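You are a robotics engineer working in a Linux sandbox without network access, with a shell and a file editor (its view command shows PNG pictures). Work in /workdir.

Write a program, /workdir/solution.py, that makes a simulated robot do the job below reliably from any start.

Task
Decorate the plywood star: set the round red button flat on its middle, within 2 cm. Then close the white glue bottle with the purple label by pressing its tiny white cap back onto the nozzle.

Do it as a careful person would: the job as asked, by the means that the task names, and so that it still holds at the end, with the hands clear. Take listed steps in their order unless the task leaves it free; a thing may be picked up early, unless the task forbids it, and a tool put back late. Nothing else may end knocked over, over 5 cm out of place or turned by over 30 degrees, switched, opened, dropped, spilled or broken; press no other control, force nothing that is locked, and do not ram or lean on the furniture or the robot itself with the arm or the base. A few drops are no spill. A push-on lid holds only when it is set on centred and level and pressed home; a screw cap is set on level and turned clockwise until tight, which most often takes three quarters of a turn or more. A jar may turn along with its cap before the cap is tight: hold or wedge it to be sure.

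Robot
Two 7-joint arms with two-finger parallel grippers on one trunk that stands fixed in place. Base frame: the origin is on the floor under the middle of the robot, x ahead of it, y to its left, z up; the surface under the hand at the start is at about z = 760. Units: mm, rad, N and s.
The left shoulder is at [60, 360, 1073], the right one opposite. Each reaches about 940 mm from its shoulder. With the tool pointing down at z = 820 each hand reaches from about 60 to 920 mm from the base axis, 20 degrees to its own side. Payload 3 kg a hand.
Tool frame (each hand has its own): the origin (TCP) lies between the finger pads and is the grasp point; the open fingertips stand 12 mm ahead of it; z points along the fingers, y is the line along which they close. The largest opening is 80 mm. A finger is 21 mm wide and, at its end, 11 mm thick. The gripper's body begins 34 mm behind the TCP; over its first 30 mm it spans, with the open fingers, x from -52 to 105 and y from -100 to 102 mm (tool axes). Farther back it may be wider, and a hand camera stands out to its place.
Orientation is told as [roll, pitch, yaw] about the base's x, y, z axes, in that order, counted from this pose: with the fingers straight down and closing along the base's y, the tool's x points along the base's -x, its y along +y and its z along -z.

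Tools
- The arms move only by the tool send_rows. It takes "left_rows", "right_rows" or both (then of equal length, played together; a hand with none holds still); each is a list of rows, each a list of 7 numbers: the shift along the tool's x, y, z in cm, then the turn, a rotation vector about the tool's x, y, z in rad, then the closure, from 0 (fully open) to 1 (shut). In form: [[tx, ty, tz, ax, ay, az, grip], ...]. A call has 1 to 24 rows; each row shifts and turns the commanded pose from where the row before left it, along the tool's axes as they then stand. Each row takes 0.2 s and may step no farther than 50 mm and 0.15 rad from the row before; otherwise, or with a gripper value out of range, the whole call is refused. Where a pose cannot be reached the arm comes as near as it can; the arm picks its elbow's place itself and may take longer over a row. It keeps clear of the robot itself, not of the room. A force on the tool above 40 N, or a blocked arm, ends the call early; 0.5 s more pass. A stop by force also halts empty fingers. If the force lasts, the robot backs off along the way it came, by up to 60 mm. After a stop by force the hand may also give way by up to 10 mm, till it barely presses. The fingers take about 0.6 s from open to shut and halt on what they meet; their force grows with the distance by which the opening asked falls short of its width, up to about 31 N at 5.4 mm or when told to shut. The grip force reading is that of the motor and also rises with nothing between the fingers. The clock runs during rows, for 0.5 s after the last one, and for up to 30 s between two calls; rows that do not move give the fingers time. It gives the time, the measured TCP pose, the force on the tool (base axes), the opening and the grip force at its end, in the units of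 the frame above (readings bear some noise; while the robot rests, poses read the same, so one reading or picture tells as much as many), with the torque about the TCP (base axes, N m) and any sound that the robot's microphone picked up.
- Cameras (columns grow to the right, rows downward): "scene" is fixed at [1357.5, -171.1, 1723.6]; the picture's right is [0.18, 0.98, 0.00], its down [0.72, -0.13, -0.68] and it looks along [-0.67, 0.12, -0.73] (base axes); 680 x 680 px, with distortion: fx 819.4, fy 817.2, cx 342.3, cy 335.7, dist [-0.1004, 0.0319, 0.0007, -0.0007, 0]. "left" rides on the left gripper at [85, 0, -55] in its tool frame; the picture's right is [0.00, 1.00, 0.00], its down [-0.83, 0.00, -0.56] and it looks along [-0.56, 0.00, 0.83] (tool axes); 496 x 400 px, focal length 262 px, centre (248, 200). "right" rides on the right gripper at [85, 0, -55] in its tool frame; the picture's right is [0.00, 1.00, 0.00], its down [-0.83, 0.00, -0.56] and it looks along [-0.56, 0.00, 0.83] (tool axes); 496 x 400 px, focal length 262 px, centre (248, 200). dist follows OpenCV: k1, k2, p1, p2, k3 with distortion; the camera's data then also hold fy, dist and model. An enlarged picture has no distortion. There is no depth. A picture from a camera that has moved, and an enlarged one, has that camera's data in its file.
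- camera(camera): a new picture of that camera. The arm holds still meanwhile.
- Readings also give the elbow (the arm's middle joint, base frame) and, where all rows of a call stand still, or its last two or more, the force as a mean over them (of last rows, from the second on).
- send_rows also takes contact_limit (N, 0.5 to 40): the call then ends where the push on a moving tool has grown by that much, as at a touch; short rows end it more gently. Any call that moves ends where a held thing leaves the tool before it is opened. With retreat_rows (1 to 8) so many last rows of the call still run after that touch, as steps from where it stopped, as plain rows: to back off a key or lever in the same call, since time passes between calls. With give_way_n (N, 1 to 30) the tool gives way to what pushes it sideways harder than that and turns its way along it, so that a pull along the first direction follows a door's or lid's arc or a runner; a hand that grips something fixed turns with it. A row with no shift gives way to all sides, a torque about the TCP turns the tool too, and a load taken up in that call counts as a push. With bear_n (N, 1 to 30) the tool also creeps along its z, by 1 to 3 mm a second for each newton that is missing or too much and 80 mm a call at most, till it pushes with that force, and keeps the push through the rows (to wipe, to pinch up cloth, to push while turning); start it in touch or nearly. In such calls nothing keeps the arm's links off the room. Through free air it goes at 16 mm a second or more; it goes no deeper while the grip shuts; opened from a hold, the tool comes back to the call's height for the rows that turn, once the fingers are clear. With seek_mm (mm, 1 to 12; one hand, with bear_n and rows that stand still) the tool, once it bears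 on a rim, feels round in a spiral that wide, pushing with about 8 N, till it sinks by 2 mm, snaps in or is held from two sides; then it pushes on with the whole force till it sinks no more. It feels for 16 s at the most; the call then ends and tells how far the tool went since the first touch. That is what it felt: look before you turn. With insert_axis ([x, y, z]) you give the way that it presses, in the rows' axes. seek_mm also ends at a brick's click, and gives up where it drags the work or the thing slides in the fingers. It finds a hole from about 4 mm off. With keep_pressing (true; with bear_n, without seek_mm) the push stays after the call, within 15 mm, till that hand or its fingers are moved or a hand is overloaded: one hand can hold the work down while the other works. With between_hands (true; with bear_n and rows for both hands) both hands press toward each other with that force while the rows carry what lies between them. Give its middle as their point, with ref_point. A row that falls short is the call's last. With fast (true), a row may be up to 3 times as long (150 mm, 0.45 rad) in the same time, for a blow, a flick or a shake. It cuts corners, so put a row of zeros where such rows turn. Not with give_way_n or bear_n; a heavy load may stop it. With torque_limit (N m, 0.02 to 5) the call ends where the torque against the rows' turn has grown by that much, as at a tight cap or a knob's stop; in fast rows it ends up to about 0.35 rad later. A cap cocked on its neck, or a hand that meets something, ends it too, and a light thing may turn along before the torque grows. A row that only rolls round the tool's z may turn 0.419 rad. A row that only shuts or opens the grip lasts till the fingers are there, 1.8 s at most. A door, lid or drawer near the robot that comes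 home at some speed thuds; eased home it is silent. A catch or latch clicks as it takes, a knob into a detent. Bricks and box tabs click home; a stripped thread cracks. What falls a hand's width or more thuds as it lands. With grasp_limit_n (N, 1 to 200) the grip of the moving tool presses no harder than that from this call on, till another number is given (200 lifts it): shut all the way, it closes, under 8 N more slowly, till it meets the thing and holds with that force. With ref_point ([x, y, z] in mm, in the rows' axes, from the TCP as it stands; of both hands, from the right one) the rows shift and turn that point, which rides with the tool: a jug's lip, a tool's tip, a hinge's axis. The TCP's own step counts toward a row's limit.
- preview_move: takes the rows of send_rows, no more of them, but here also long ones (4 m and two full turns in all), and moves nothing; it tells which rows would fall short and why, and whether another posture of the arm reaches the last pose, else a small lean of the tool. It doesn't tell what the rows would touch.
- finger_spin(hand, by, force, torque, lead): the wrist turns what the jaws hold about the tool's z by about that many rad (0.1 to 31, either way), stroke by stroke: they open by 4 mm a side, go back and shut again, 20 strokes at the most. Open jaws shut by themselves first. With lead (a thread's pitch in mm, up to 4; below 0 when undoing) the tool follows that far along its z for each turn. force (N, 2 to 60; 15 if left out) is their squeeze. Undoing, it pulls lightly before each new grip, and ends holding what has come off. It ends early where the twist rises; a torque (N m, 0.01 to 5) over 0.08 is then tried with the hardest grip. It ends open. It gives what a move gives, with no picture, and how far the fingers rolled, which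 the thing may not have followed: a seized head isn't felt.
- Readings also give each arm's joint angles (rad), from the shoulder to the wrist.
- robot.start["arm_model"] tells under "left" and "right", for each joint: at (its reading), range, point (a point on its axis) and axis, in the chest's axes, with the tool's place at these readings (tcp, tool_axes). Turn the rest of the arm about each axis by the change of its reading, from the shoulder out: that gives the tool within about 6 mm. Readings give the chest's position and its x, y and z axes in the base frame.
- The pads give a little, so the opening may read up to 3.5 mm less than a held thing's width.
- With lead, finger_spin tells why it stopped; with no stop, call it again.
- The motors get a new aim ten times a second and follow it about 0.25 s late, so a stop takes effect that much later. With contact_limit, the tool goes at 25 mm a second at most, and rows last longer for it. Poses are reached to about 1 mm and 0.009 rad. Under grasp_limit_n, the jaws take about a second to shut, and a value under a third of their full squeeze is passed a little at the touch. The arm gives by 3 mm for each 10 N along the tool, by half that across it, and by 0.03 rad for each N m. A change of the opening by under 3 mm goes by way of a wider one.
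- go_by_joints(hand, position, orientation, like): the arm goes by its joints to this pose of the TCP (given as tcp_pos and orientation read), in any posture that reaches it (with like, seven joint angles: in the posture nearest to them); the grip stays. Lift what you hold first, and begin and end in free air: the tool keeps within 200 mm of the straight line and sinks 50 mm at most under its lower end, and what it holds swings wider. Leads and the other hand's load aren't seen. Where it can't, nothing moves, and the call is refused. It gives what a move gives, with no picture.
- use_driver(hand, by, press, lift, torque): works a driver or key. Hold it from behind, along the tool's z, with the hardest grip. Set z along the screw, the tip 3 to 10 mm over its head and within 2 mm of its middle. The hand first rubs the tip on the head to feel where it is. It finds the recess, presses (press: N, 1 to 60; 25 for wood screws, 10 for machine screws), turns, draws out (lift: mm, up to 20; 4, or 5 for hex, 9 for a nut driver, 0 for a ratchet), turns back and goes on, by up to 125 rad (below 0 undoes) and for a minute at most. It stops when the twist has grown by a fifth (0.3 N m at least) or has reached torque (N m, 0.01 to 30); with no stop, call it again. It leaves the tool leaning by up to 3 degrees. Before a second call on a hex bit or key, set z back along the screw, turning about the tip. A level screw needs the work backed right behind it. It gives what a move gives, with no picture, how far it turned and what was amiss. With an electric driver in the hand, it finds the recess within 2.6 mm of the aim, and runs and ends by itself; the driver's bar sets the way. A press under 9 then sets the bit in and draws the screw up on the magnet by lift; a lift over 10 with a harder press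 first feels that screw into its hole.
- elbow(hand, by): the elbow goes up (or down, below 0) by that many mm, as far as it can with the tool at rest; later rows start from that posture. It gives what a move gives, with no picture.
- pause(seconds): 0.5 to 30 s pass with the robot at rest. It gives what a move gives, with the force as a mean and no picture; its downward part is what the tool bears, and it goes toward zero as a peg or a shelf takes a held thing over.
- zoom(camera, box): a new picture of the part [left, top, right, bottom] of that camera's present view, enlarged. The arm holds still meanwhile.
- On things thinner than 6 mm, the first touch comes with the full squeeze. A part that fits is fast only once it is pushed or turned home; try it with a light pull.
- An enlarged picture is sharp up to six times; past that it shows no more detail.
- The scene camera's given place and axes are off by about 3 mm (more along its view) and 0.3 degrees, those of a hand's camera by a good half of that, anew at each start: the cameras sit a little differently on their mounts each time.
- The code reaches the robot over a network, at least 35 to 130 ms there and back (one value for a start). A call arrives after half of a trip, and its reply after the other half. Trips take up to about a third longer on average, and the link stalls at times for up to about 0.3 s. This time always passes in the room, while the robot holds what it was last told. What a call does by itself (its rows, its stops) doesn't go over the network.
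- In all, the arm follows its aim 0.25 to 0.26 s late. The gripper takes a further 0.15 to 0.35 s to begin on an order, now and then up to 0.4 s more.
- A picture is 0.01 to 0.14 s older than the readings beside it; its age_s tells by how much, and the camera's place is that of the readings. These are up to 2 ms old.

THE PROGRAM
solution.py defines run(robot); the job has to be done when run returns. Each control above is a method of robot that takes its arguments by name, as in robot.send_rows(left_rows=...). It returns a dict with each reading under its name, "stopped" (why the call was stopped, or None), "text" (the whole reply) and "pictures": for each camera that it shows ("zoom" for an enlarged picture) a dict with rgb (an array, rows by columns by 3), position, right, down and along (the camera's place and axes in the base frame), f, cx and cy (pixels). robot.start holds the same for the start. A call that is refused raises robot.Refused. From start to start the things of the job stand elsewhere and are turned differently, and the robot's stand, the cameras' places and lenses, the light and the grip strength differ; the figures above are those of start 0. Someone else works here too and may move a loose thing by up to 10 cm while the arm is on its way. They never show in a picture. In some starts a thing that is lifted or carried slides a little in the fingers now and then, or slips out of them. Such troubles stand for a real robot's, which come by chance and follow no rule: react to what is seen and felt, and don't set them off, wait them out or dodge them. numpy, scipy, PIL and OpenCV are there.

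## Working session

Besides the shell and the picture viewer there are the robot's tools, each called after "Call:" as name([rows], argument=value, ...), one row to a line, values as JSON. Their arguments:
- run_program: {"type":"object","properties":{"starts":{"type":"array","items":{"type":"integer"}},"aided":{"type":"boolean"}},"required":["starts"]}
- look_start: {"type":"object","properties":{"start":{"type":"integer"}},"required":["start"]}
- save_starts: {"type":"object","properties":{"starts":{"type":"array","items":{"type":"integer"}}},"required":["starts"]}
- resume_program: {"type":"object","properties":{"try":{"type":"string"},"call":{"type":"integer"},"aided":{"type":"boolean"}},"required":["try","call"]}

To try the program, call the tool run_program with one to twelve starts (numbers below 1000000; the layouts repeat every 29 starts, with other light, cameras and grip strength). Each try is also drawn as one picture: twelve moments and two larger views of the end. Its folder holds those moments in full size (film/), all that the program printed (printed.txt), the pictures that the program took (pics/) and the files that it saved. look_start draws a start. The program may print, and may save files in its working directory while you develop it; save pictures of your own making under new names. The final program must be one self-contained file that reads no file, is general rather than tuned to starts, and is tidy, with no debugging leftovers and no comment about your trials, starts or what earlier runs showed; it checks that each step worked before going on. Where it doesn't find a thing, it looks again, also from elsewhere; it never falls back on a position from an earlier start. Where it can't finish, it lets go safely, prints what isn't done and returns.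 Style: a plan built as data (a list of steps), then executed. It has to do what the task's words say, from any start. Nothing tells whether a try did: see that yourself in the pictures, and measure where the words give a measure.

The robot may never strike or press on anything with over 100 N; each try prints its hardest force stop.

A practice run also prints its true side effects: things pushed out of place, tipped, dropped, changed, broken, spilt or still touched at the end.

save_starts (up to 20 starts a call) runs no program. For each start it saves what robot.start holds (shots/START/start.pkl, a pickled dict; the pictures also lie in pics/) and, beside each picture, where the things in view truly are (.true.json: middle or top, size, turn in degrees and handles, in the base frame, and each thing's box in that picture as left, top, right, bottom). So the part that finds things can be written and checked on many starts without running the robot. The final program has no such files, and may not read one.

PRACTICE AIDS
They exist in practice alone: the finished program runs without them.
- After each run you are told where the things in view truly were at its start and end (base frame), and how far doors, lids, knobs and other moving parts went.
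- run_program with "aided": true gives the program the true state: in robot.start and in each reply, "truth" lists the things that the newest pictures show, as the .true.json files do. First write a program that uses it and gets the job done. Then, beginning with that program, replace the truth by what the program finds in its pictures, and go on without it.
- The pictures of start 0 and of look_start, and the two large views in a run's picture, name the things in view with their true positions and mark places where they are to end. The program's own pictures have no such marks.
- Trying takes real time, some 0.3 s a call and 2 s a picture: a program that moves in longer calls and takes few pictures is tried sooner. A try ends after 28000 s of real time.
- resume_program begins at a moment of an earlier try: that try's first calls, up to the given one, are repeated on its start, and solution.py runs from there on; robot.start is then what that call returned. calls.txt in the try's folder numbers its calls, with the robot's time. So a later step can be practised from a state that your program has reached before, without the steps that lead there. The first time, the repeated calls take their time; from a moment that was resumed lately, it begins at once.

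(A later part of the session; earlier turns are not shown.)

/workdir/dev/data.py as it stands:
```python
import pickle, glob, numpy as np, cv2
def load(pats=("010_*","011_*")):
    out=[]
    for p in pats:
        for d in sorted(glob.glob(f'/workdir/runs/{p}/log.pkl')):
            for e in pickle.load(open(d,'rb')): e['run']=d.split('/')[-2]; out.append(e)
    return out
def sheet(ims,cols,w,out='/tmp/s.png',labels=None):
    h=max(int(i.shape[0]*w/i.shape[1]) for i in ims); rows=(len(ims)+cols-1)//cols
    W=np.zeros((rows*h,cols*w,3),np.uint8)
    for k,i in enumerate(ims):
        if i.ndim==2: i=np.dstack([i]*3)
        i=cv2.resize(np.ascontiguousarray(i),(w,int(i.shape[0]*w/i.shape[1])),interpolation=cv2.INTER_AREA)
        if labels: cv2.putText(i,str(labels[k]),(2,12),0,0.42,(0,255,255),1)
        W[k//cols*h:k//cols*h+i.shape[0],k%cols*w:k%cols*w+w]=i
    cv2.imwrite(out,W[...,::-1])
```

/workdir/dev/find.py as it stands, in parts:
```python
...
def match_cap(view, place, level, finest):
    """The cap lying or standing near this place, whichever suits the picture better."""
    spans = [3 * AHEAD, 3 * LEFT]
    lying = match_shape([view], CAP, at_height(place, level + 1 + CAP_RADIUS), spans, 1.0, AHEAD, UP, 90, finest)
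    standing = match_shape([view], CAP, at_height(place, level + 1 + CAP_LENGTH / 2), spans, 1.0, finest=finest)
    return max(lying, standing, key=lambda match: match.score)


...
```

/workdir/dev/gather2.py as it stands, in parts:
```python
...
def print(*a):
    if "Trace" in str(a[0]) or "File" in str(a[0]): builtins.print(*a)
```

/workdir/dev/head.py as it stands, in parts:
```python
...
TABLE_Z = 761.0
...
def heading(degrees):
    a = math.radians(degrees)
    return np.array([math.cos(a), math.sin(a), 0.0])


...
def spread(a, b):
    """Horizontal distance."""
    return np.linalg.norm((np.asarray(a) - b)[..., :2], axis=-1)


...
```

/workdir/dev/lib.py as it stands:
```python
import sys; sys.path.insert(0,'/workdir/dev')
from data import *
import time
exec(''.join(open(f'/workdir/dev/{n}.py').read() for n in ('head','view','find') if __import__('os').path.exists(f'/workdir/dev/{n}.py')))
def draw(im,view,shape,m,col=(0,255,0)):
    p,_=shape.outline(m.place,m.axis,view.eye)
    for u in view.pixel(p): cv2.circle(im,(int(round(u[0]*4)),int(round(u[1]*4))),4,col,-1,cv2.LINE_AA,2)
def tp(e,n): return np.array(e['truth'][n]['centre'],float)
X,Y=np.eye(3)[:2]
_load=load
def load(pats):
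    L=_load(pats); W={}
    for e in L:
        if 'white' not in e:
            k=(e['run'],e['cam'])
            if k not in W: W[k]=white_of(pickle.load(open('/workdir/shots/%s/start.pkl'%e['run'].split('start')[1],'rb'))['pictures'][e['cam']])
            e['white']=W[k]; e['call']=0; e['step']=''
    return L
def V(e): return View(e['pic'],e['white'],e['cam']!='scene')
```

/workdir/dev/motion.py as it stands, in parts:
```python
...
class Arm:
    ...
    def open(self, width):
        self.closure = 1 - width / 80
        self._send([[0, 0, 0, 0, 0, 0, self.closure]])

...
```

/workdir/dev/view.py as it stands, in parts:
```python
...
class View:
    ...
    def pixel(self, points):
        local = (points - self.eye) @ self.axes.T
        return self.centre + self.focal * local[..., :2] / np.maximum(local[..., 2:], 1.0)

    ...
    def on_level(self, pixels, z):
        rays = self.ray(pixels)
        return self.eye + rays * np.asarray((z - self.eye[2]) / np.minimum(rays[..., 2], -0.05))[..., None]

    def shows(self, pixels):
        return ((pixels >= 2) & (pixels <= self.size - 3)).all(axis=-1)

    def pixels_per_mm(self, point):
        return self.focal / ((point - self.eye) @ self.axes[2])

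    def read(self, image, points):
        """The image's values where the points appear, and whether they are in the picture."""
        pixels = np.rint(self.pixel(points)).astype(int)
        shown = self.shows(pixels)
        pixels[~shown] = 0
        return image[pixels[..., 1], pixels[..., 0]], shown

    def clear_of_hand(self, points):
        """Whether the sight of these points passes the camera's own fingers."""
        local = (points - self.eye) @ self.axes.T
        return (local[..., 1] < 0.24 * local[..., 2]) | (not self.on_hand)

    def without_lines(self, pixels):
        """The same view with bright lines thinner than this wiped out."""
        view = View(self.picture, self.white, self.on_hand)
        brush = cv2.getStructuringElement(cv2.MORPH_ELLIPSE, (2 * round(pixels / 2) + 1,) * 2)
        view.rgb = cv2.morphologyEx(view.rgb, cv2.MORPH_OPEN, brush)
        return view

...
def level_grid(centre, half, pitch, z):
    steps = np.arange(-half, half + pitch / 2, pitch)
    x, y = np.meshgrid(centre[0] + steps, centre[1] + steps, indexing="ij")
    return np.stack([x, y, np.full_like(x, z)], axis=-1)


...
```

```bash
cd /workdir; for s in 11 12; do echo == $s; cut -c1-170 runs/013_start$s/notes.txt | grep -v -e '^find the bottle' -e '^make room' -e '^bring' -e 'on purpose' | head -120; done
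```

```text
== 11
find the cap [call 3, t=7.3]
    see_cap [743.1 137.1 766.2] (array([743.3, 137.1, 766.2]), array([0.9, 0.3, 0. ]), 0.66) true [742. 136. 766.]
    choose_cap_grasp [743.3 137.1 773. ] -161.25 0 True
    see_bottle [719.1 129.9 762. ] true [719. 129. 823.]
    grip 20.60
    feel_down -1.10 -153.43 0.00 [0.0, -0.2, 0.0]
    see_bottle [652.4  96.1 762. ] true [653.  96. 823.]
pick up the cap [call 30, t=45.8]
    hover_over_cap False [743.8 136.8 766.2] 0.69 true [742. 136. 766.]
    feel_down 1.00 -161.25 0.00 [0.5, 0.3, 1.4]
    grip 8.20
heard thud
find the cap [call 48, t=77.0]
   truth {'name': 'glue cap', 'centre': [719.0, 77.0, 767.0], 'size': [9.0, 9.0, 11.0], 'yaw': -49.0, 'tilt': 90, 'foot_top_z': [762.0, 772.0]}
    choose_cap_grasp [719.  77. 773.] -139.00 0 True
    see_bottle [652.8  97.6 762. ] true [653.  96. 823.]
    grip 20.50
    feel_down -0.80 -153.43 0.00 [1.0, -0.1, 0.1]
    see_bottle [605.1  71.7 762. ] true [605.  72. 823.]
pick up the cap [call 73, t=119.7]
    hover_over_cap False [720.8  77.5 766.2] 0.72 true [719.  77. 767.]
    feel_down 4.10 -138.75 0.00 [-0.3, -0.5, 0.3]
    grip 8.40
heard thud
find the cap [call 91, t=151.1]
   truth {'name': 'glue cap', 'centre': [641.0, 167.0, 767.0], 'size': [9.0, 9.0, 11.0], 'yaw': -153.0, 'tilt': 90, 'foot_top_z': [761.0, 773.0]}
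    choose_cap_grasp [641. 167. 773.] 27.00 0 False
pick up the cap [call 103, t=173.5]
    hover_over_cap False [640.5 166.5 766.2] 0.67 true [641. 167. 767.]
    feel_down 2.00 27.00 0.00 [0.0, -0.2, 0.6]
    grip 10.60
find the cap [call 123, t=213.4]
   truth {'name': 'glue cap', 'centre': [700.0, 277.0, 767.0], 'size': [9.0, 9.0, 11.0], 'yaw': 165.0, 'tilt': 90, 'foot_top_z': [762.0, 772.0]}
    choose_cap_grasp [700. 277. 773.] 75.00 0 True
pick up the cap [call 135, t=233.8]
    hover_over_cap True [700.  276.  766.2] 0.74 true [700. 277. 767.]
    choose_cap_grasp [700. 276. 773.] -105.00 0 True
    hover_over_cap False [700.5 278.2 766.2] 0.74 true [700. 277. 767.]
    feel_down 3.10 -105.00 0.00 [-0.3, 0.2, 0.7]
    grip 8.20
find the cap [call 162, t=296.7]
   truth {'name': 'glue cap', 'centre': [669.0, 276.0, 769.0], 'size': [9.0, 9.0, 11.0], 'yaw': -80.0, 'tilt': 90, 'foot_top_z': [763.0, 774.0]}
    choose_cap_grasp [669. 276. 773.] -170.00 0 True
pick up the cap [call 174, t=318.7]
    hover_over_cap False [669.  276.  766.2] 0.65 true [669. 276. 769.]
    feel_down 3.20 -168.75 0.00 [-0.5, 0.1, 0.0]
    grip 8.20
find the cap [call 194, t=360.0]
   truth {'name': 'glue cap', 'centre': [697.0, 248.0, 768.0], 'size': [9.0, 9.0, 11.0], 'yaw': -150.0, 'tilt': 90, 'foot_top_z': [763.0, 773.0]}
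    choose_cap_grasp [697. 248. 773.] -150.00 0 False
pick up the cap [call 206, t=380.8]
    hover_over_cap False [697.5 247.8 766.2] 0.70 true [697. 248. 768.]
    feel_down 2.90 -150.00 0.00 [0.6, -0.4, -0.2]
    grip 10.80
find the cap [call 226, t=423.3]
   truth {'name': 'glue cap', 'centre': [550.0, 147.0, 767.0], 'size': [9.0, 9.0, 11.0], 'yaw': -101.0, 'tilt': 90, 'foot_top_z': [761.0, 773.0]}
    choose_cap_grasp [550. 147. 773.] -191.00 0 True
pick up the cap [call 239, t=445.2]
    hover_over_cap True [551.  146.8 766.2] 0.71 true [550. 147. 767.]
    choose_cap_grasp [551.  146.8 773. ] -11.25 0 True
  SETBACK the cap does not lie as it did
find the cap [call 254, t=479.7]
   truth {'name': 'glue cap', 'centre': [550.0, 147.0, 767.0], 'size': [9.0, 9.0, 11.0], 'yaw': -101.0, 'tilt': 90, 'foot_top_z': [761.0, 773.0]}
    choose_cap_grasp [550. 147. 773.] -191.00 0 True
pick up the cap [call 267, t=501.9]
    hover_over_cap True [551.  146.8 766.2] 0.68 true [550. 147. 767.]
    choose_cap_grasp [551.  146.8 773. ] -11.25 0 True
    hover_over_cap False [549.  147.2 766.2] 0.49 true [550. 147. 767.]
    feel_down 2.10 -11.25 0.00 [-0.4, 0.8, 0.9]
    grip 8.60
find the cap [call 294, t=558.0]
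   truth {'name': 'glue cap', 'centre': [579.0, 157.0, 767.0], 'size': [9.0, 9.0, 11.0], 'yaw': -164.0, 'tilt': 90, 'foot_top_z': [761.0, 773.0]}
    choose_cap_grasp [579. 157. 773.] -74.00 0 False
pick up the cap [call 307, t=580.2]
  SETBACK the cap does not lie as it did
find the cap [call 315, t=597.1]
   truth {'name': 'glue cap', 'centre': [579.0, 157.0, 767.0], 'size': [9.0, 9.0, 11.0], 'yaw': -164.0, 'tilt': 90, 'foot_top_z': [761.0, 773.0]}
    choose_cap_grasp [579. 157. 773.] -74.00 0 False
pick up the cap [call 328, t=620.4]
    hover_over_cap False [579.  158.2 766.2] 0.56 true [579. 157. 767.]
    feel_down 2.20 -74.00 0.00 [-0.1, -0.2, 1.1]
    grip 0.00
  SETBACK the fingers missed the cap
find the cap [call 343, t=653.0]
   truth {'name': 'glue cap', 'centre': [567.0, 181.0, 767.0], 'size': [9.0, 9.0, 11.0], 'yaw': 10.0, 'tilt': 90, 'foot_top_z': [761.0, 773.0]}
    choose_cap_grasp [567. 181. 773.] -80.00 0 True
pick up the cap [call 355, t=677.0]
    hover_over_cap True [566.5 182.2 766.2] 0.63 true [567. 181. 767.]
    choose_cap_grasp [566.5 182.2 773. ] -78.75 0 False
    hover_over_cap False [566.5 182.5 766.2] 0.64 true [567. 181. 767.]
    feel_down 1.90 -78.75 0.00 [-0.4, -0.4, 0.8]
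    grip 8.30
== 12
find the cap [call 3, t=7.1]
    see_cap [571.8  30.1 766.2] None true [742. 136. 766.]
    see_cap [596.8 180.6 766.2] None true [742. 136. 766.]
    see_cap [570.8 192.6 766.2] None true [742. 136. 766.]
    see_cap [794.3  18.6 766.2] None true [742. 136. 766.]
    see_cap [745.8 134.6 766.2] (array([741.8, 138.1, 766.2]), array([0.9, 0.3, 0. ]), 0.63) true [742. 136. 766.]
    choose_cap_grasp [741.8 138.1 773. ] -161.25 0 True
    see_bottle [718.4 130.2 762. ] true [719. 129. 823.]
    grip 20.60
    feel_down -1.10 -153.43 0.00 [0.0, -0.2, 0.2]
    see_bottle [651.2  96.4 762. ] true [652.  95. 823.]
pick up the cap [call 42, t=67.3]
    hover_over_cap False [741.  137.6 766.2] 0.65 true [742. 136. 766.]
    feel_down 1.20 -161.25 0.00 [-0.4, -0.5, -0.2]
    grip 8.50
find the cap [call 62, t=108.2]
   truth {'name': 'glue cap', 'centre': [555.0, 159.0, 767.0], 'size': [9.0, 9.0, 11.0], 'yaw': 88.0, 'tilt': 90, 'foot_top_z': [761.0, 772.0]}
    choose_cap_grasp [555. 159. 773.] -2.00 0 True
pick up the cap [call 75, t=130.4]
    hover_over_cap False [554.8 157.8 766.2] 0.52 true [555. 159. 767.]
    feel_down 1.90 -3.75 0.00 [0.1, 0.4, 0.1]
    grip 8.50
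find the cap [call 95, t=176.9]
   truth {'name': 'glue cap', 'centre': [698.0, 276.0, 767.0], 'size': [9.0, 9.0, 11.0], 'yaw': 0.0, 'tilt': 90, 'foot_top_z': [761.0, 773.0]}
    choose_cap_grasp [698. 276. 773.] -90.00 0 True
pick up the cap [call 107, t=200.4]
    hover_over_cap True [696.2 275.2 766.2] 0.65 true [698. 276. 767.]
    choose_cap_grasp [696.2 275.2 773. ] 90.00 0 True
    hover_over_cap False [699.8 276.2 766.2] 0.59 true [698. 276. 767.]
    feel_down 3.10 90.00 0.00 [-0.2, -0.3, 0.2]
    grip 8.50
find the cap [call 135, t=263.2]
   truth {'name': 'glue cap', 'centre': [624.0, 325.0, 769.0], 'size': [9.0, 9.0, 11.0], 'yaw': 0.0, 'tilt': 90, 'foot_top_z': [762.0, 775.0]}
    choose_cap_grasp [624. 325. 773.] -90.00 0 True
pick up the cap [call 147, t=286.3]
    hover_over_cap False [622.2 322.5 766.2] 0.50 true [624. 325. 769.]
    feel_down 3.40 -90.00 0.00 [-0.4, 0.1, 0.0]
    grip 8.50
heard thud
find the cap [call 165, t=320.7]
   truth {'name': 'glue cap', 'centre': [703.0, 118.0, 767.0], 'size': [9.0, 9.0, 11.0], 'yaw': -121.0, 'tilt': 90, 'foot_top_z': [760.0, 773.0]}
    choose_cap_grasp [703. 118. 773.] -211.00 0 True
    see_bottle [653.7  92.6 762. ] true [652.  95. 823.]
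    grip 20.90
    feel_down -1.20 8.13 0.00 [0.0, 0.4, 1.1]
    see_bottle [595.2  82.1 762. ] true [594.  84. 823.]
pick up the cap [call 190, t=366.9]
    hover_over_cap True [703.2 120.5 766.2] 0.60 true [703. 118. 767.]
    choose_cap_grasp [703.2 120.5 773. ] -30.00 0 True
    hover_over_cap False [702.8 116.2 766.2] 0.67 true [703. 118. 767.]
    feel_down 0.80 -30.00 0.00 [-0.4, -0.2, 0.3]
    grip 8.60
heard thud
find the cap [call 216, t=419.5]
   truth {'name': 'glue cap', 'centre': [638.0, 182.0, 767.0], 'size': [9.0, 9.0, 11.0], 'yaw': -90.0, 'tilt': 90, 'foot_top_z': [760.0, 773.0]}
    choose_cap_grasp [638. 182. 773.] -180.00 0 True
    see_bottle [593.1  82.6 762. ] true [594.  84. 823.]
    grip 20.50
    feel_down -1.00 -83.66 0.00 [0.0, -0.3, 0.6]
    see_bottle [600.8  10.4 762. ] true [603.  11. 823.]
pick up the cap [call 240, t=462.2]
    hover_over_cap True [637.5 183.8 766.2] 0.64 true [638. 182. 767.]
    choose_cap_grasp [637.5 183.8 773. ] 0.00 0 True
    hover_over_cap False [639.  180.2 766.2] 0.58 true [638. 182. 767.]
    feel_down 2.00 0.00 0.00 [-0.7, 0.3, 0.7]
    grip 8.60
heard thud
find the cap [call 265, t=510.5]
   truth {'name': 'glue cap', 'centre': [638.0, 182.0, 767.0], 'size': [9.0, 9.0, 11.0], 'yaw': -90.0, 'tilt': 90, 'foot_top_z': [760.0, 773.0]}
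    choose_cap_grasp [638. 182. 773.] -180.00 0 True
pick up the cap [call 277, t=533.4]
  SETBACK the cap does not lie as it did
find the cap [call 285, t=556.8]
   truth {'name': 'glue cap', 'centre': [638.0, 182.0, 767.0], 'size': [9.0, 9.0, 11.0], 'yaw': -90.0, 'tilt': 90, 'foot_top_z': [760.0, 773.0]}
    choose_cap_grasp [638. 182. 773.] -180.00 0 True
pick up the cap [call 297, t=578.9]
  SETBACK the cap does not lie as it did
find the cap [call 305, t=602.5]
   truth {'name': 'glue cap', 'centre': [638.0, 182.0, 767.0], 'size': [9.0, 9.0, 11.0], 'yaw': -90.0, 'tilt': 90, 'foot_top_z': [760.0, 773.0]}
    choose_cap_grasp [638. 182. 773.] -180.00 0 True
pick up the cap [call 317, t=624.5]
  SETBACK the cap does not lie as it did
find the cap [call 325, t=647.0]
   truth {'name': 'glue cap', 'centre': [638.0, 182.0, 767.0], 'size': [9.0, 9.0, 11.0], 'yaw': -90.0, 'tilt': 90, 'foot_top_z': [760.0, 773.0]}
    choose_cap_grasp [638. 182. 773.] -180.00 0 True
pick up the cap [call 338, t=670.5]
  SETBACK the cap does not lie as it did
find the cap [call 346, t=690.0]
  SETBACK the left arm fell short
find the cap [call 354, t=706.0]
   truth {'name': 'glue cap', 'centre': [638.0, 182.0, 767.0], 'size': [9.0, 9.0, 11.0], 'yaw': -90.0, 'tilt': 90, 'foot_top_z': [760.0, 773.0]}
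    choose_cap_grasp [638. 182. 773.] -180.00 0 True
pick up the cap [call 366, t=730.0]
  SETBACK the cap does not lie as it did
find the cap [call 374, t=753.9]
   truth {'name': 'glue cap', 'centre': [638.0, 182.0, 767.0], 'size': [9.0, 9.0, 11.0], 'yaw': -90.0, 'tilt': 90, 'foot_top_z': [760.0, 773.0]}
    choose_cap_grasp [638. 182. 773.] -180.00 0 True
pick up the cap [call 386, t=779.5]
  SETBACK the cap does not lie as it did
find the cap [call 394, t=803.7]
   truth {'name': 'glue cap', 'centre': [638.0, 182.0, 767.0], 'size': [9.0, 9.0, 11.0], 'yaw': -90.0, 'tilt': 90, 'foot_top_z': [760.0, 773.0]}
    choose_cap_grasp [638. 182. 773.] -180.00 0 True
pick up the cap [call 408, t=830.9]
  SETBACK the cap does not lie as it did
find the cap [call 416, t=853.0]
   truth {'name': 'glue cap', 'centre': [638.0, 182.0, 767.0], 'size': [9.0, 9.0, 11.0], 'yaw': -90.0, 'tilt': 90, 'foot_top_z': [760.0, 773.0]}
    choose_cap_grasp [638. 182. 773.] -180.00 0 True
pick up the cap [call 429, t=879.7]
  SETBACK the cap does not lie as it did
find the cap [call 437, t=902.6]
   truth {'name': 'glue cap', 'centre': [638.0, 182.0, 767.0], 'size': [9.0, 9.0, 11.0], 'yaw': -90.0, 'tilt': 90, 'foot_top_z': [760.0, 773.0]}
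    choose_cap_grasp [638. 182. 773.] -180.00 0 True
pick up the cap [call 449, t=924.5]
  SETBACK the cap does not lie as it did
find the cap [call 457, t=945.1]
  SETBACK the left arm fell short
find the cap [call 461, t=953.2]
   truth {'name': 'glue cap', 'centre': [638.0, 182.0, 767.0], 'size': [9.0, 9.0, 11.0], 'yaw': -90.0, 'tilt': 90, 'foot_top_z': [760.0, 773.0]}
    choose_cap_grasp [638. 182. 773.] -180.00 0 True
pick up the cap [call 474, t=978.5]
```

```bash
cd /workdir; cat > /tmp/a.py <<'E'
exec(open('/workdir/dev/lib.py').read())
L=load(("013_start12",))
S=[e for e in L if e['tag']=='scene_ref' and e['call']<300]
print([(e['call'],e['pic']['f']) for e in S])
full=[e for e in S if 'dist' in e['pic']]; z=[e for e in S if 'dist' not in e['pic']]
def diff(a,b):
    a,b=[cv2.GaussianBlur(x['pic']['rgb'].astype(np.float32),(0,0),1) for x in (a,b)]
    return np.uint8((128+4*(a-b)).clip(0,255))
sheet([full[-2]['pic']['rgb'],diff(full[-2],full[-3]),diff(full[-1],full[-2]),z[-2]['pic']['rgb'],diff(z[-2],z[-3]),diff(z[2],z[1])],3,660)
E
python3 /tmp/a.py
```

```text
[(5, 813.2), (6, 1330.5), (65, 813.2), (66, 1330.5), (98, 813.2), (99, 1330.5), (138, 813.2), (139, 1330.5), (168, 813.2), (169, 1330.5), (219, 813.2), (220, 1330.5), (268, 813.2), (269, 1330.5), (288, 813.2), (289, 1330.5)]
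```

View /tmp/s.png

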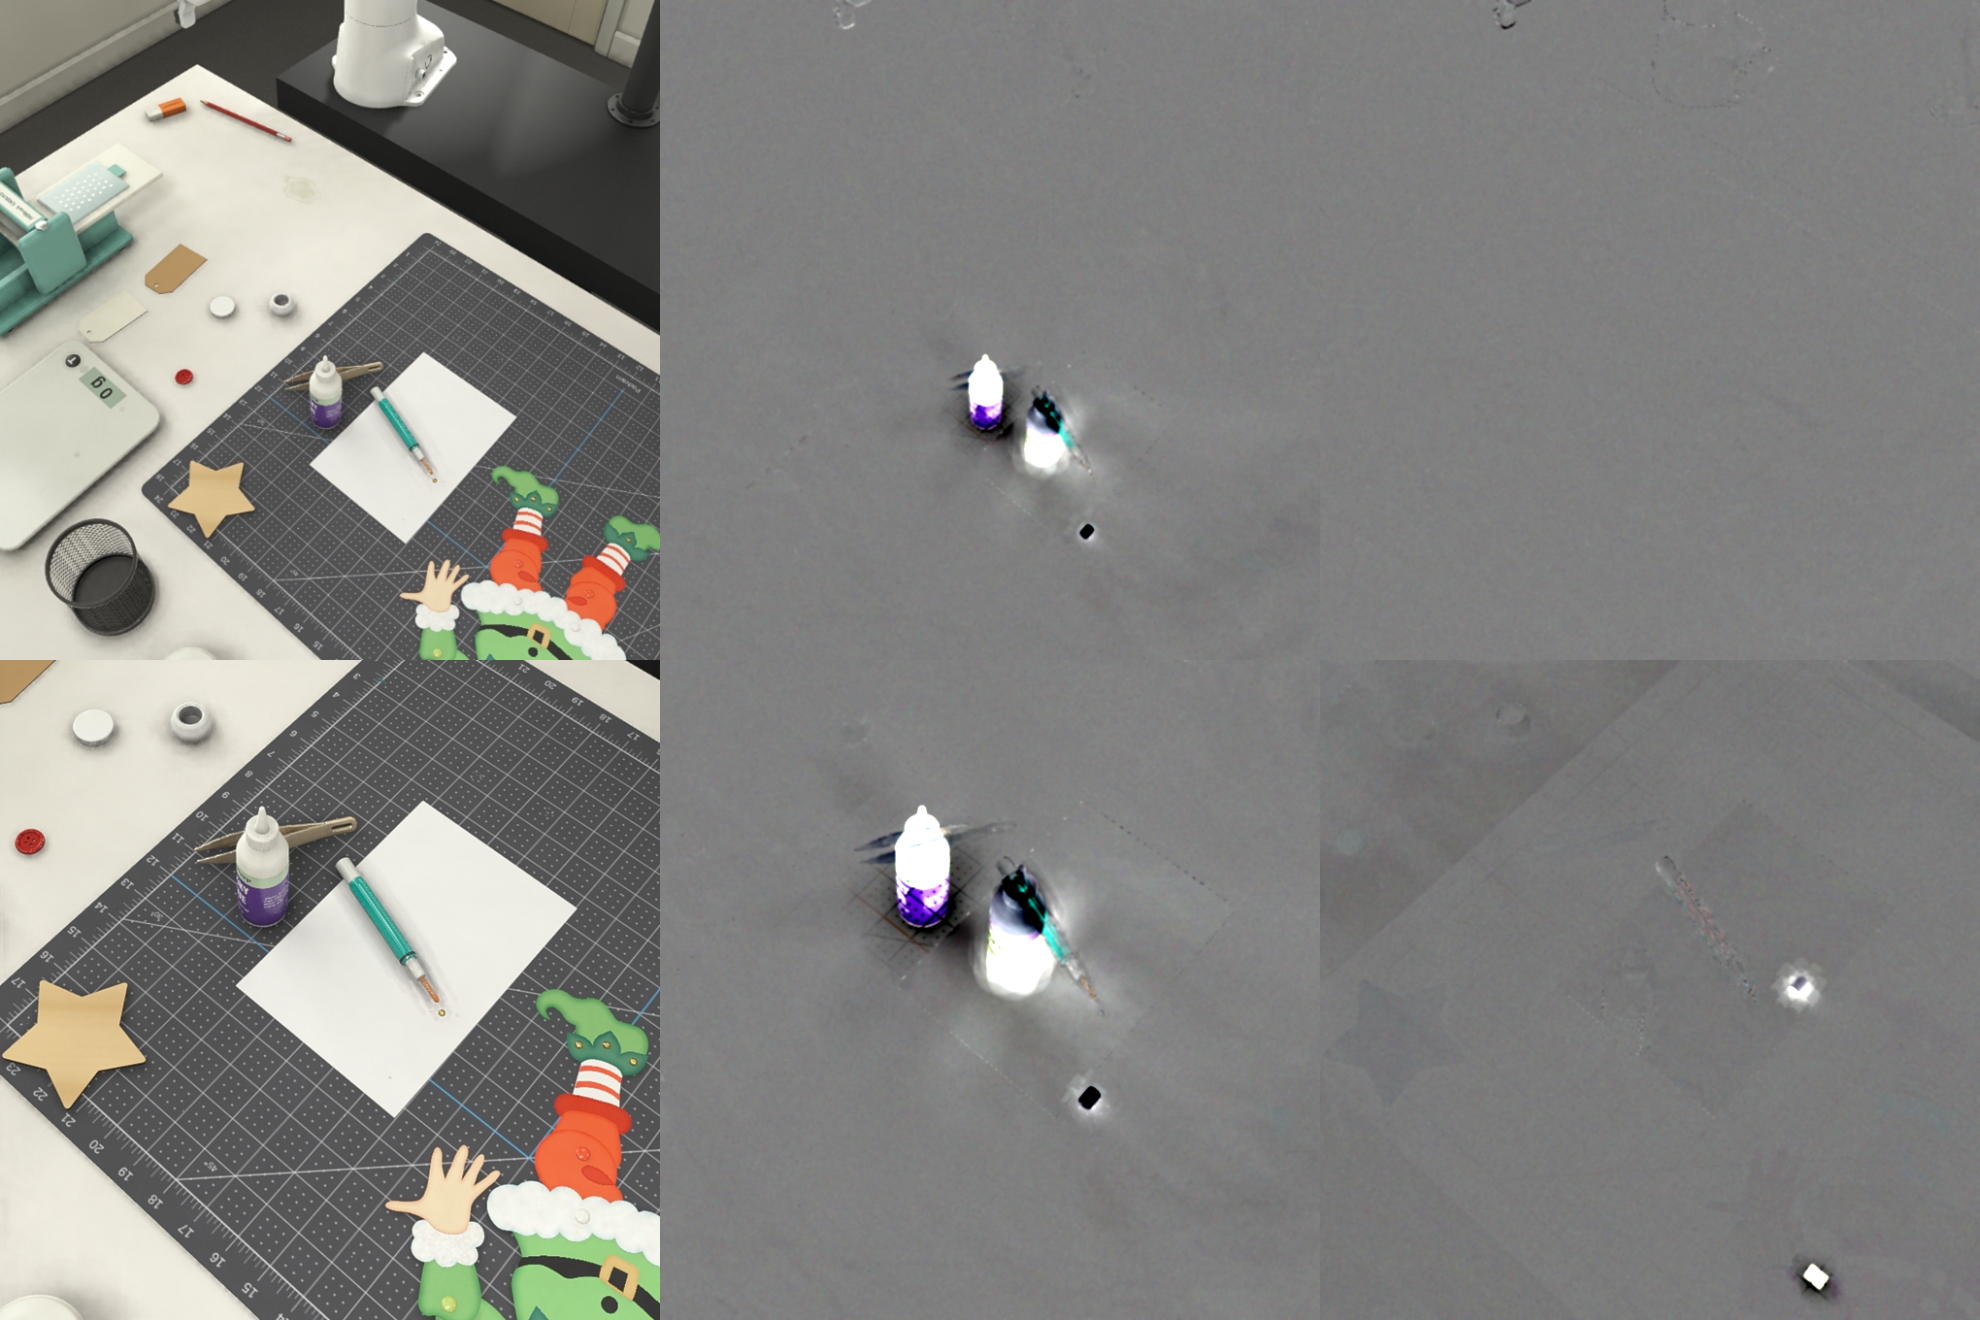

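```bash
cd /workdir; cat > dev/capdata.py <<'E'
exec(open('/workdir/dev/lib.py').read())
def cap_entries(tags,pats=("012_*","013_*")):
    out=[]
    for e in load(pats):
        if e['tag'] not in tags or 'glue cap' not in e['truth']: continue
        if e['run']=='013_start12' and e['call']>265: 
            if e['call']>330: continue
            e['gone']=True
        c=tp(e,'glue cap')
        if c[2]>800: e['gone']=True
        out.append(e)
    return out
def crop(e,c,half=16,n=96):
    v=V(e); u=v.pixel(c); r=half*v.pixels_per_mm(c)
    M=np.float32([[2*r/n,0,u[0]-r],[0,2*r/n,u[1]-r]])
    return np.uint8(cv2.warpAffine(v.rgb,M,(n,n),flags=cv2.INTER_CUBIC|cv2.WARP_INVERSE_MAP).clip(0,255))
E
cat > /tmp/a.py <<'E'
exec(open('/workdir/dev/capdata.py').read())
L=[e for e in cap_entries(('wide','near','hover_over_cap','cap_sights'),("013_*",)) if not e.get('gone')]
sheet([crop(e,tp(e,'glue cap')) for e in L],18,108,labels=[f"{e['run'][-2:]} {e['call']} {e['tag'][0]}" for e in L]); print(len(L))
E
python3 /tmp/a.py
```

```text
188
```

View /tmp/s.png

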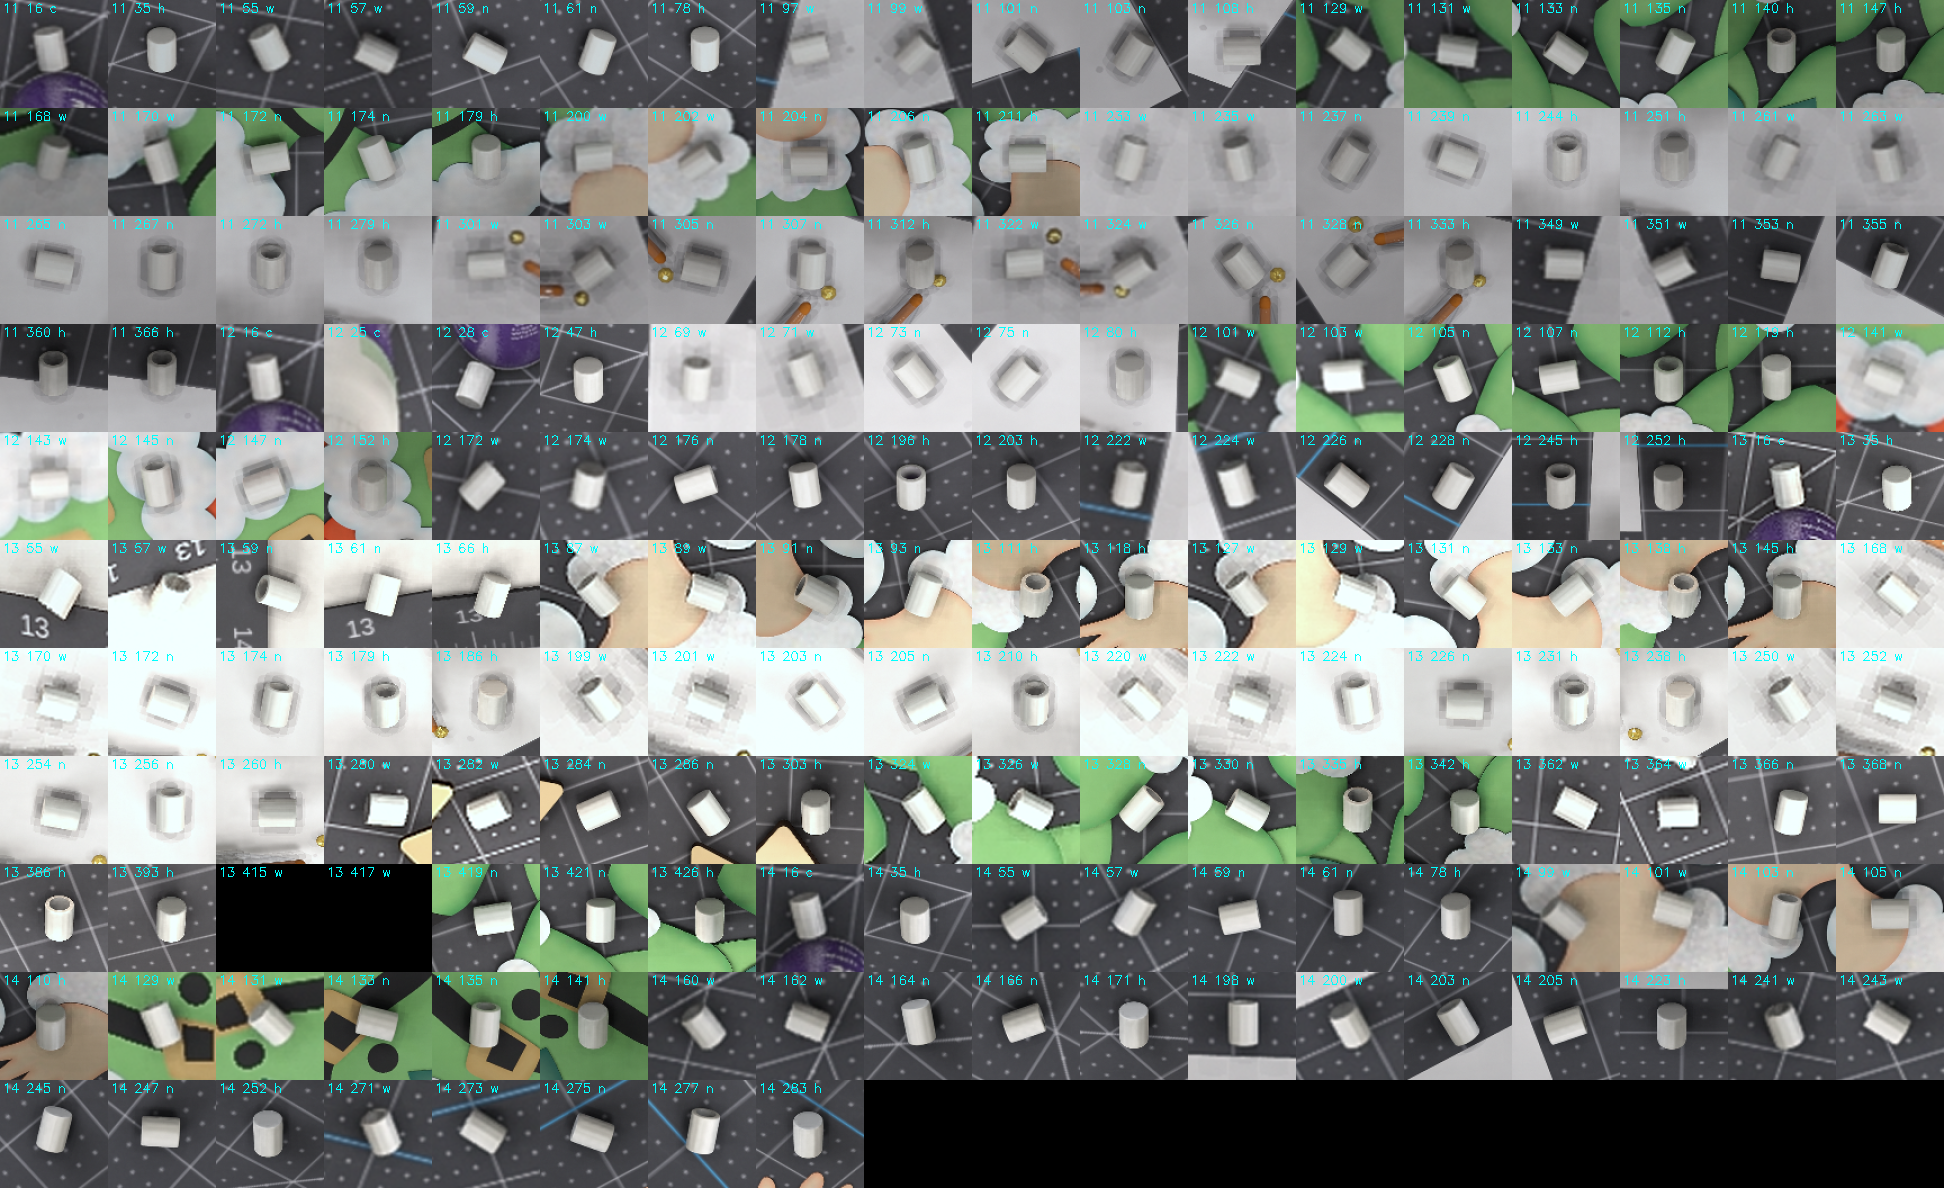

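```bash
cd /workdir; cat > /tmp/b.py <<'E'
exec(open('/workdir/dev/capdata.py').read())
def spots(view, centre, half, level=TABLE_Z, sat=0.15, radii=(5.5,7), before=None):
    grid = level_grid(centre, half, 1.0, level + 6)
    px = np.float32(view.pixel(grid))
    sm = cv2.GaussianBlur(view.rgb,(0,0),max(0.3,0.4*view.pixels_per_mm(centre)))
    rgb = cv2.remap(sm, px, None, cv2.INTER_LINEAR, borderMode=cv2.BORDER_REPLICATE)
    light = np.log(rgb.min(axis=2) + 15)
    inner = cv2.GaussianBlur(cv2.morphologyEx(light, cv2.MORPH_OPEN, np.ones((3,3))), (0, 0), 1.5)
    steps=[]
    for a in range(0,360,30):
        rim = np.min([np.roll(light, np.rint(r*heading(a)[:2]).astype(int), (0,1)) for r in radii],axis=0)
        steps.append(inner-rim)
    steps=np.array(steps)
    score = (steps/sat).clip(-1,1).mean(axis=0) + 0.3*np.sort(steps,axis=0)[2].clip(0,1)
    col = cv2.GaussianBlur(rgb,(0,0),1.5)
    ok=view.shows(px)&view.clear_of_hand(grid)
    white = (np.ptp(col,axis=2) < 0.2*col.max(axis=2)) & (np.exp(inner)-15 > 0.5*np.percentile(rgb.min(axis=2)[ok],95)) & ok
    score = score*white
    peaks = (score == ndimage.maximum_filter(score, 11)) & (score > 0.3)
    o=np.argsort(-score[peaks])
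    return grid[peaks][o], score[peaks][o]
if __name__=='__main__':
  L=[e for e in cap_entries(('wide','cap_sights')) if not e.get('gone') and e['cam']=='left']
  ranks=[]
  for e in L:
    v=V(e); c=tp(e,'glue cap')
    if not v.shows(v.pixel(c)): continue
    mid=v.on_level(v.centre,761)
    if np.abs(c-mid)[:2].max()>145: continue
    P,S=spots(v,mid,150)
    d=spread(P,c); k=np.nonzero(d<6)[0]
    ms=[match_cap(v.without_lines(1.6*v.pixels_per_mm(mid)),p,TABLE_Z,0.5).score for p in P[:8]]
    r=k[0] if len(k) else -1
    print(e['run'],e['call'],len(P),'rank',r,'s %.2f'%S[r],'m %.2f'%(ms[r] if 0<=r<8 else 0),'| others',' '.join('%.2f/%.2f'%(S[i],ms[i]) for i in range(len(ms)) if i!=r))
E
time python3 /tmp/b.py
```

```text
012_start4 94 53 rank 0 s 1.18 m 0.65 | others 1.05/0.38 0.98/0.42 0.98/0.32 0.97/0.44 0.95/0.37 0.95/0.46 0.94/0.35
012_start4 121 77 rank 0 s 1.21 m 0.64 | others 1.13/0.39 1.10/0.42 1.09/0.37 1.08/0.37 1.08/0.39 1.08/0.38 1.07/0.39
012_start4 164 71 rank 0 s 1.27 m 0.71 | others 1.11/0.24 1.10/0.40 1.09/0.37 1.09/0.42 1.08/0.35 1.08/0.37 1.08/0.41
012_start4 197 47 rank 0 s 1.25 m 0.69 | others 1.10/0.39 1.04/0.39 1.00/0.36 0.96/0.43 0.95/0.28 0.94/0.44 0.94/0.26
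012_start4 237 71 rank 0 s 1.25 m 0.69 | others 1.25/0.27 0.97/0.43 0.97/0.41 0.94/0.40 0.94/0.37 0.94/0.49 0.93/0.42
012_start4 242 77 rank 0 s 1.17 m 0.59 | others 1.09/0.43 1.07/0.41 1.02/0.44 1.01/0.32 0.99/0.44 0.96/0.47 0.95/0.50
012_start4 284 63 rank 0 s 1.24 m 0.69 | others 1.05/0.44 1.03/0.38 1.02/0.29 1.00/0.32 0.98/0.50 0.98/0.56 0.96/0.34
012_start4 289 50 rank 0 s 1.18 m 0.62 | others 1.09/0.41 1.01/0.38 0.93/0.32 0.87/0.34 0.86/0.30 0.82/0.36 0.78/0.41
012_start4 319 59 rank 0 s 1.20 m 0.57 | others 1.05/0.39 1.01/0.42 0.98/0.42 0.98/0.44 0.96/0.46 0.96/0.30 0.95/0.53
012_start9 50 57 rank 0 s 1.30 m 0.59 | others 1.16/0.39 1.07/0.43 1.06/0.34 1.04/0.49 1.02/0.40 1.01/0.39 0.95/0.31
013_start11 16 60 rank 0 s 1.22 m 0.65 | others 1.07/0.38 1.00/0.42 1.00/0.40 1.00/0.35 0.97/0.47 0.96/0.45 0.95/0.35
013_start11 55 74 rank 0 s 1.28 m 0.70 | others 1.03/0.33 1.02/0.34 1.01/0.31 1.00/0.35 1.00/0.38 0.99/0.36 0.98/0.46
013_start11 57 56 rank 0 s 1.21 m 0.61 | others 1.11/0.42 1.07/0.46 1.05/0.29 0.97/0.49 0.92/0.24 0.88/0.32 0.84/0.34
013_start11 97 74 rank 0 s 1.05 m 0.44 | others 1.03/0.40 1.02/0.39 1.00/0.44 0.99/0.31 0.98/0.32 0.96/0.46 0.94/0.42
013_start11 99 58 rank 4 s 0.83 m 0.42 | others 1.10/0.39 0.90/0.39 0.85/0.41 0.84/0.27 0.82/0.34 0.81/0.31 0.77/0.47
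013_start11 129 66 rank 0 s 1.26 m 0.65 | others 1.02/0.58 1.00/0.38 0.98/0.68 0.98/0.59 0.97/0.28 0.97/0.53 0.97/0.51
013_start11 131 61 rank 0 s 1.26 m 0.68 | others 1.12/0.20 1.07/0.21 1.03/0.14 0.80/0.30 0.78/0.31 0.78/0.30 0.72/0.32
013_start11 168 48 rank 5 s 0.96 m 0.42 | others 1.06/0.51 0.98/0.48 0.97/0.47 0.97/0.31 0.96/0.64 0.95/0.57 0.94/0.62
013_start11 170 51 rank 0 s 1.20 m 0.63 | others 1.10/0.39 0.88/0.20 0.82/0.33 0.81/0.32 0.77/0.32 0.74/0.28 0.73/0.22
013_start11 200 68 rank 1 s 1.04 m 0.48 | others 1.09/0.38 1.02/0.55 1.01/0.62 1.00/0.60 1.00/0.44 1.00/0.57 1.00/0.32
013_start11 202 67 rank 21 s 0.53 m 0.00 | others 1.05/0.40 0.98/0.30 0.80/0.40 0.79/0.32 0.79/0.26 0.76/0.39 0.72/0.30 0.70/0.28
013_start11 233 52 rank 1 s 1.04 m 0.54 | others 1.06/0.36 1.02/0.31 1.01/0.41 1.00/0.39 1.00/0.54 0.99/0.50 0.97/0.40
013_start11 235 75 rank 7 s 0.95 m 0.51 | others 1.09/0.54 1.05/0.47 1.02/0.53 1.00/0.45 0.99/0.38 0.99/0.41 0.96/0.40
013_start11 261 39 rank 6 s 1.01 m 0.55 | others 1.08/0.33 1.04/0.54 1.04/0.31 1.03/0.43 1.01/0.39 1.01/0.35 0.94/0.39
013_start11 263 76 rank 8 s 0.89 m 0.00 | others 1.04/0.54 1.04/0.44 1.01/0.49 0.99/0.39 0.98/0.37 0.97/0.47 0.91/0.44 0.91/0.47
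013_start11 301 76 rank 1 s 1.05 m 0.41 | others 1.21/0.33 1.03/0.41 1.02/0.37 1.01/0.40 1.01/0.38 0.99/0.33 0.99/0.34
013_start11 303 64 rank 0 s 1.05 m 0.47 | others 0.99/0.55 0.99/0.21 0.98/0.57 0.97/0.46 0.96/0.37 0.96/0.31 0.94/0.38
013_start11 322 41 rank 1 s 1.07 m 0.46 | others 1.27/0.43 1.05/0.53 1.04/0.37 1.03/0.33 1.03/0.39 1.00/0.32 1.00/0.33
013_start11 324 76 rank 6 s 0.95 m 0.42 | others 1.07/0.51 1.02/0.39 1.00/0.47 1.00/0.32 0.98/0.37 0.98/0.41 0.94/0.44
013_start11 349 50 rank 0 s 1.20 m 0.70 | others 1.07/0.38 1.06/0.46 1.04/0.30 1.03/0.39 1.02/0.35 1.02/0.33 1.02/0.34
013_start11 351 71 rank 2 s 1.07 m 0.48 | others 1.19/0.39 1.09/0.34 1.07/0.43 1.06/0.51 1.00/0.38 1.00/0.47 0.98/0.37
013_start12 16 61 rank 0 s 1.22 m 0.56 | others 1.10/0.17 1.08/0.38 1.05/0.41 0.97/0.27 0.96/0.44 0.96/0.35 0.93/0.46
013_start12 25 59 rank -1 s 0.33 m 0.00 | others 1.15/0.26 1.11/0.40 1.09/0.51 1.08/0.49 1.08/0.45 1.05/0.40 1.01/0.31 0.93/0.32
013_start12 69 71 rank 8 s 0.91 m 0.00 | others 1.10/0.32 1.04/0.36 1.02/0.38 1.01/0.36 1.00/0.45 0.97/0.37 0.96/0.40 0.95/0.37
013_start12 71 63 rank 4 s 1.05 m 0.45 | others 1.28/0.41 1.26/0.36 1.09/0.41 1.09/0.39 1.01/0.30 1.00/0.37 0.91/0.33
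013_start12 101 83 rank 0 s 1.28 m 0.69 | others 1.05/0.39 1.03/0.59 1.02/0.27 1.01/0.34 0.99/0.58 0.98/0.51 0.96/0.34
013_start12 103 97 rank 0 s 1.23 m 0.69 | others 1.09/0.43 1.08/0.38 1.07/0.41 1.07/0.48 1.07/0.26 0.96/0.33 0.94/0.31
013_start12 141 65 rank 11 s 0.92 m 0.00 | others 1.01/0.56 0.99/0.60 0.99/0.29 0.98/0.60 0.97/0.27 0.96/0.54 0.96/0.53 0.95/0.34
013_start12 143 118 rank 5 s 0.98 m 0.40 | others 1.10/0.40 1.10/0.42 1.08/0.45 1.07/0.37 0.98/0.36 0.96/0.37 0.92/0.41
013_start12 172 69 rank 0 s 1.27 m 0.73 | others 1.03/0.37 1.01/0.33 1.01/0.35 0.98/0.30 0.96/0.40 0.95/0.47 0.91/0.35
013_start12 174 73 rank 0 s 1.22 m 0.56 | others 1.11/0.39 1.10/0.47 1.09/0.48 1.09/0.48 1.01/0.28 1.01/0.32 0.90/0.28
013_start12 222 72 rank 0 s 1.19 m 0.67 | others 1.00/0.35 0.99/0.27 0.98/0.46 0.97/0.34 0.94/0.35 0.91/0.42 0.91/0.23
013_start12 224 68 rank 0 s 1.27 m 0.59 | others 1.11/0.39 1.10/0.41 1.10/0.42 1.08/0.48 0.95/0.31 0.84/0.33 0.80/0.33
013_start13 16 57 rank 0 s 1.26 m 0.59 | others 1.12/0.37 1.09/0.40 1.02/0.36 1.02/0.45 1.00/0.51 1.00/0.38 1.00/0.34
013_start13 57 49 rank 14 s 0.50 m 0.00 | others 1.06/0.30 1.05/0.39 1.02/0.32 1.01/0.38 0.82/0.23 0.64/0.26 0.58/0.32 0.55/0.36
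013_start13 87 73 rank 0 s 1.13 m 0.62 | others 1.08/0.47 1.04/0.53 1.04/0.52 1.03/0.42 1.00/0.59 0.99/0.46 0.97/0.44
013_start13 89 65 rank 0 s 0.95 m 0.57 | others 0.93/0.26 0.92/0.39 0.75/0.31 0.74/0.29 0.72/0.25 0.71/0.29 0.69/0.27
013_start13 127 79 rank 0 s 1.11 m 0.66 | others 1.06/0.52 1.03/0.36 1.02/0.54 1.00/0.27 1.00/0.41 0.99/0.59 0.98/0.43
013_start13 129 91 rank 7 s 0.91 m 0.54 | others 1.16/0.33 1.06/0.37 1.05/0.37 1.05/0.41 1.03/0.42 0.99/0.34 0.91/0.41
013_start13 168 53 rank 7 s 1.01 m 0.49 | others 1.08/0.35 1.05/0.35 1.04/0.52 1.03/0.38 1.02/0.44 1.02/0.46 1.02/0.34
013_start13 170 64 rank 8 s 0.76 m 0.00 | others 1.06/0.40 1.00/0.47 0.98/0.27 0.97/0.26 0.95/0.38 0.90/0.36 0.89/0.42 0.83/0.32
013_start13 199 60 rank 10 s 0.87 m 0.00 | others 1.15/0.36 1.10/0.35 1.07/0.32 1.03/0.32 1.03/0.46 1.03/0.27 1.02/0.39 1.02/0.36
013_start13 201 72 rank 23 s 0.62 m 0.00 | others 1.10/0.36 1.03/0.30 1.02/0.41 1.02/0.39 1.01/0.48 1.00/0.45 1.00/0.42 1.00/0.42
013_start13 220 65 rank 18 s 0.83 m 0.00 | others 1.21/0.32 1.09/0.32 1.08/0.38 1.07/0.39 1.04/0.27 1.04/0.44 1.03/0.39 1.02/0.32
013_start13 222 65 rank 10 s 0.86 m 0.00 | others 1.27/0.32 1.11/0.40 1.07/0.44 1.06/0.42 1.06/0.38 1.02/0.36 1.01/0.35 0.93/0.51
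013_start13 250 44 rank 12 s 0.90 m 0.00 | others 1.25/0.36 1.05/0.32 1.05/0.35 1.04/0.37 1.03/0.41 1.02/0.29 1.00/0.36 0.97/0.62
013_start13 252 81 rank 19 s 0.70 m 0.00 | others 1.22/0.34 1.22/0.31 1.07/0.49 1.06/0.34 1.03/0.40 1.01/0.44 1.00/0.40 1.00/0.34
013_start13 280 61 rank 0 s 1.30 m 0.58 | others 1.24/0.41 1.14/0.35 1.09/0.30 1.05/0.30 1.03/0.27 1.02/0.39 0.98/0.48
013_start13 282 67 rank 0 s 1.20 m 0.55 | others 1.06/0.38 1.06/0.28 1.05/0.39 1.05/0.36 1.05/0.36 1.04/0.30 1.02/0.42
013_start13 324 82 rank 0 s 1.29 m 0.69 | others 1.21/0.35 1.05/0.42 1.03/0.53 1.03/0.38 1.02/0.51 1.01/0.35 1.00/0.50
013_start13 326 90 rank 0 s 1.19 m 0.63 | others 1.07/0.35 1.06/0.41 1.01/0.29 0.92/0.45 0.90/0.33 0.83/0.34 0.81/0.36
013_start13 362 66 rank 0 s 1.30 m 0.74 | others 1.25/0.45 1.23/0.28 1.21/0.33 1.19/0.37 1.04/0.36 1.00/0.44 0.90/0.38
013_start13 364 61 rank 0 s 1.27 m 0.67 | others 1.14/0.36 1.07/0.41 1.06/0.36 1.03/0.21 1.03/0.21 1.01/0.29 1.00/0.46
013_start14 16 54 rank 0 s 1.25 m 0.59 | others 1.03/0.40 1.01/0.36 1.00/0.29 0.99/0.45 0.98/0.39 0.98/0.38 0.97/0.46
013_start14 55 61 rank 0 s 1.21 m 0.70 | others 1.06/0.46 1.04/0.48 0.90/0.32 0.74/0.47 0.65/0.30 0.63/0.35 0.62/0.34
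013_start14 57 61 rank 0 s 1.24 m 0.66 | others 0.90/0.39 0.83/0.55 0.78/0.35 0.69/0.36 0.63/0.24 0.63/0.22 0.62/0.23
013_start14 99 50 rank 0 s 1.12 m 0.61 | others 0.96/0.54 0.95/0.45 0.94/0.46 0.93/0.59 0.93/0.42 0.92/0.36 0.90/0.41
013_start14 101 39 rank 2 s 1.07 m 0.56 | others 1.10/0.41 1.09/0.41 0.93/0.41 0.66/0.27 0.65/0.22 0.62/0.20 0.61/0.33
013_start14 129 66 rank 0 s 1.22 m 0.64 | others 1.03/0.39 1.03/0.54 1.01/0.55 1.01/0.57 1.00/0.47 1.00/0.37 0.99/0.38
013_start14 131 60 rank 0 s 1.16 m 0.54 | others 1.15/0.50 0.81/0.23 0.77/0.32 0.69/0.33 0.66/0.19 0.65/0.27 0.65/0.23
013_start14 160 61 rank 0 s 1.24 m 0.58 | others 1.21/0.49 1.21/0.48 1.17/0.33 1.01/0.46 0.98/0.41 0.98/0.42 0.97/0.50
013_start14 162 50 rank 0 s 1.25 m 0.67 | others 1.10/0.43 1.10/0.40 1.10/0.42 0.75/0.30 0.67/0.35 0.63/0.23 0.63/0.18
013_start14 200 63 rank 0 s 1.21 m 0.66 | others 1.11/0.40 1.08/0.42 1.07/0.24 0.94/0.36 0.92/0.35 0.90/0.31 0.89/0.35
013_start14 241 62 rank 0 s 1.24 m 0.63 | others 1.04/0.52 1.04/0.40 1.03/0.34 1.02/0.49 1.01/0.43 1.00/0.29 0.99/0.32
013_start14 243 55 rank 0 s 1.25 m 0.68 | others 1.10/0.42 1.10/0.42 1.10/0.44 1.09/0.47 0.72/0.30 0.67/0.32 0.61/0.25
013_start14 271 69 rank 0 s 1.26 m 0.68 | others 1.06/0.51 1.02/0.53 0.99/0.51 0.99/0.42 0.98/0.35 0.98/0.49 0.98/0.55
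013_start14 273 65 rank 0 s 1.28 m 0.75 | others 0.84/0.21 0.79/0.32 0.65/0.24 0.65/0.30 0.65/0.26 0.63/0.34 0.62/0.22
real	1m22.719s
user	1m21.909s
sys	0m1.397s
```

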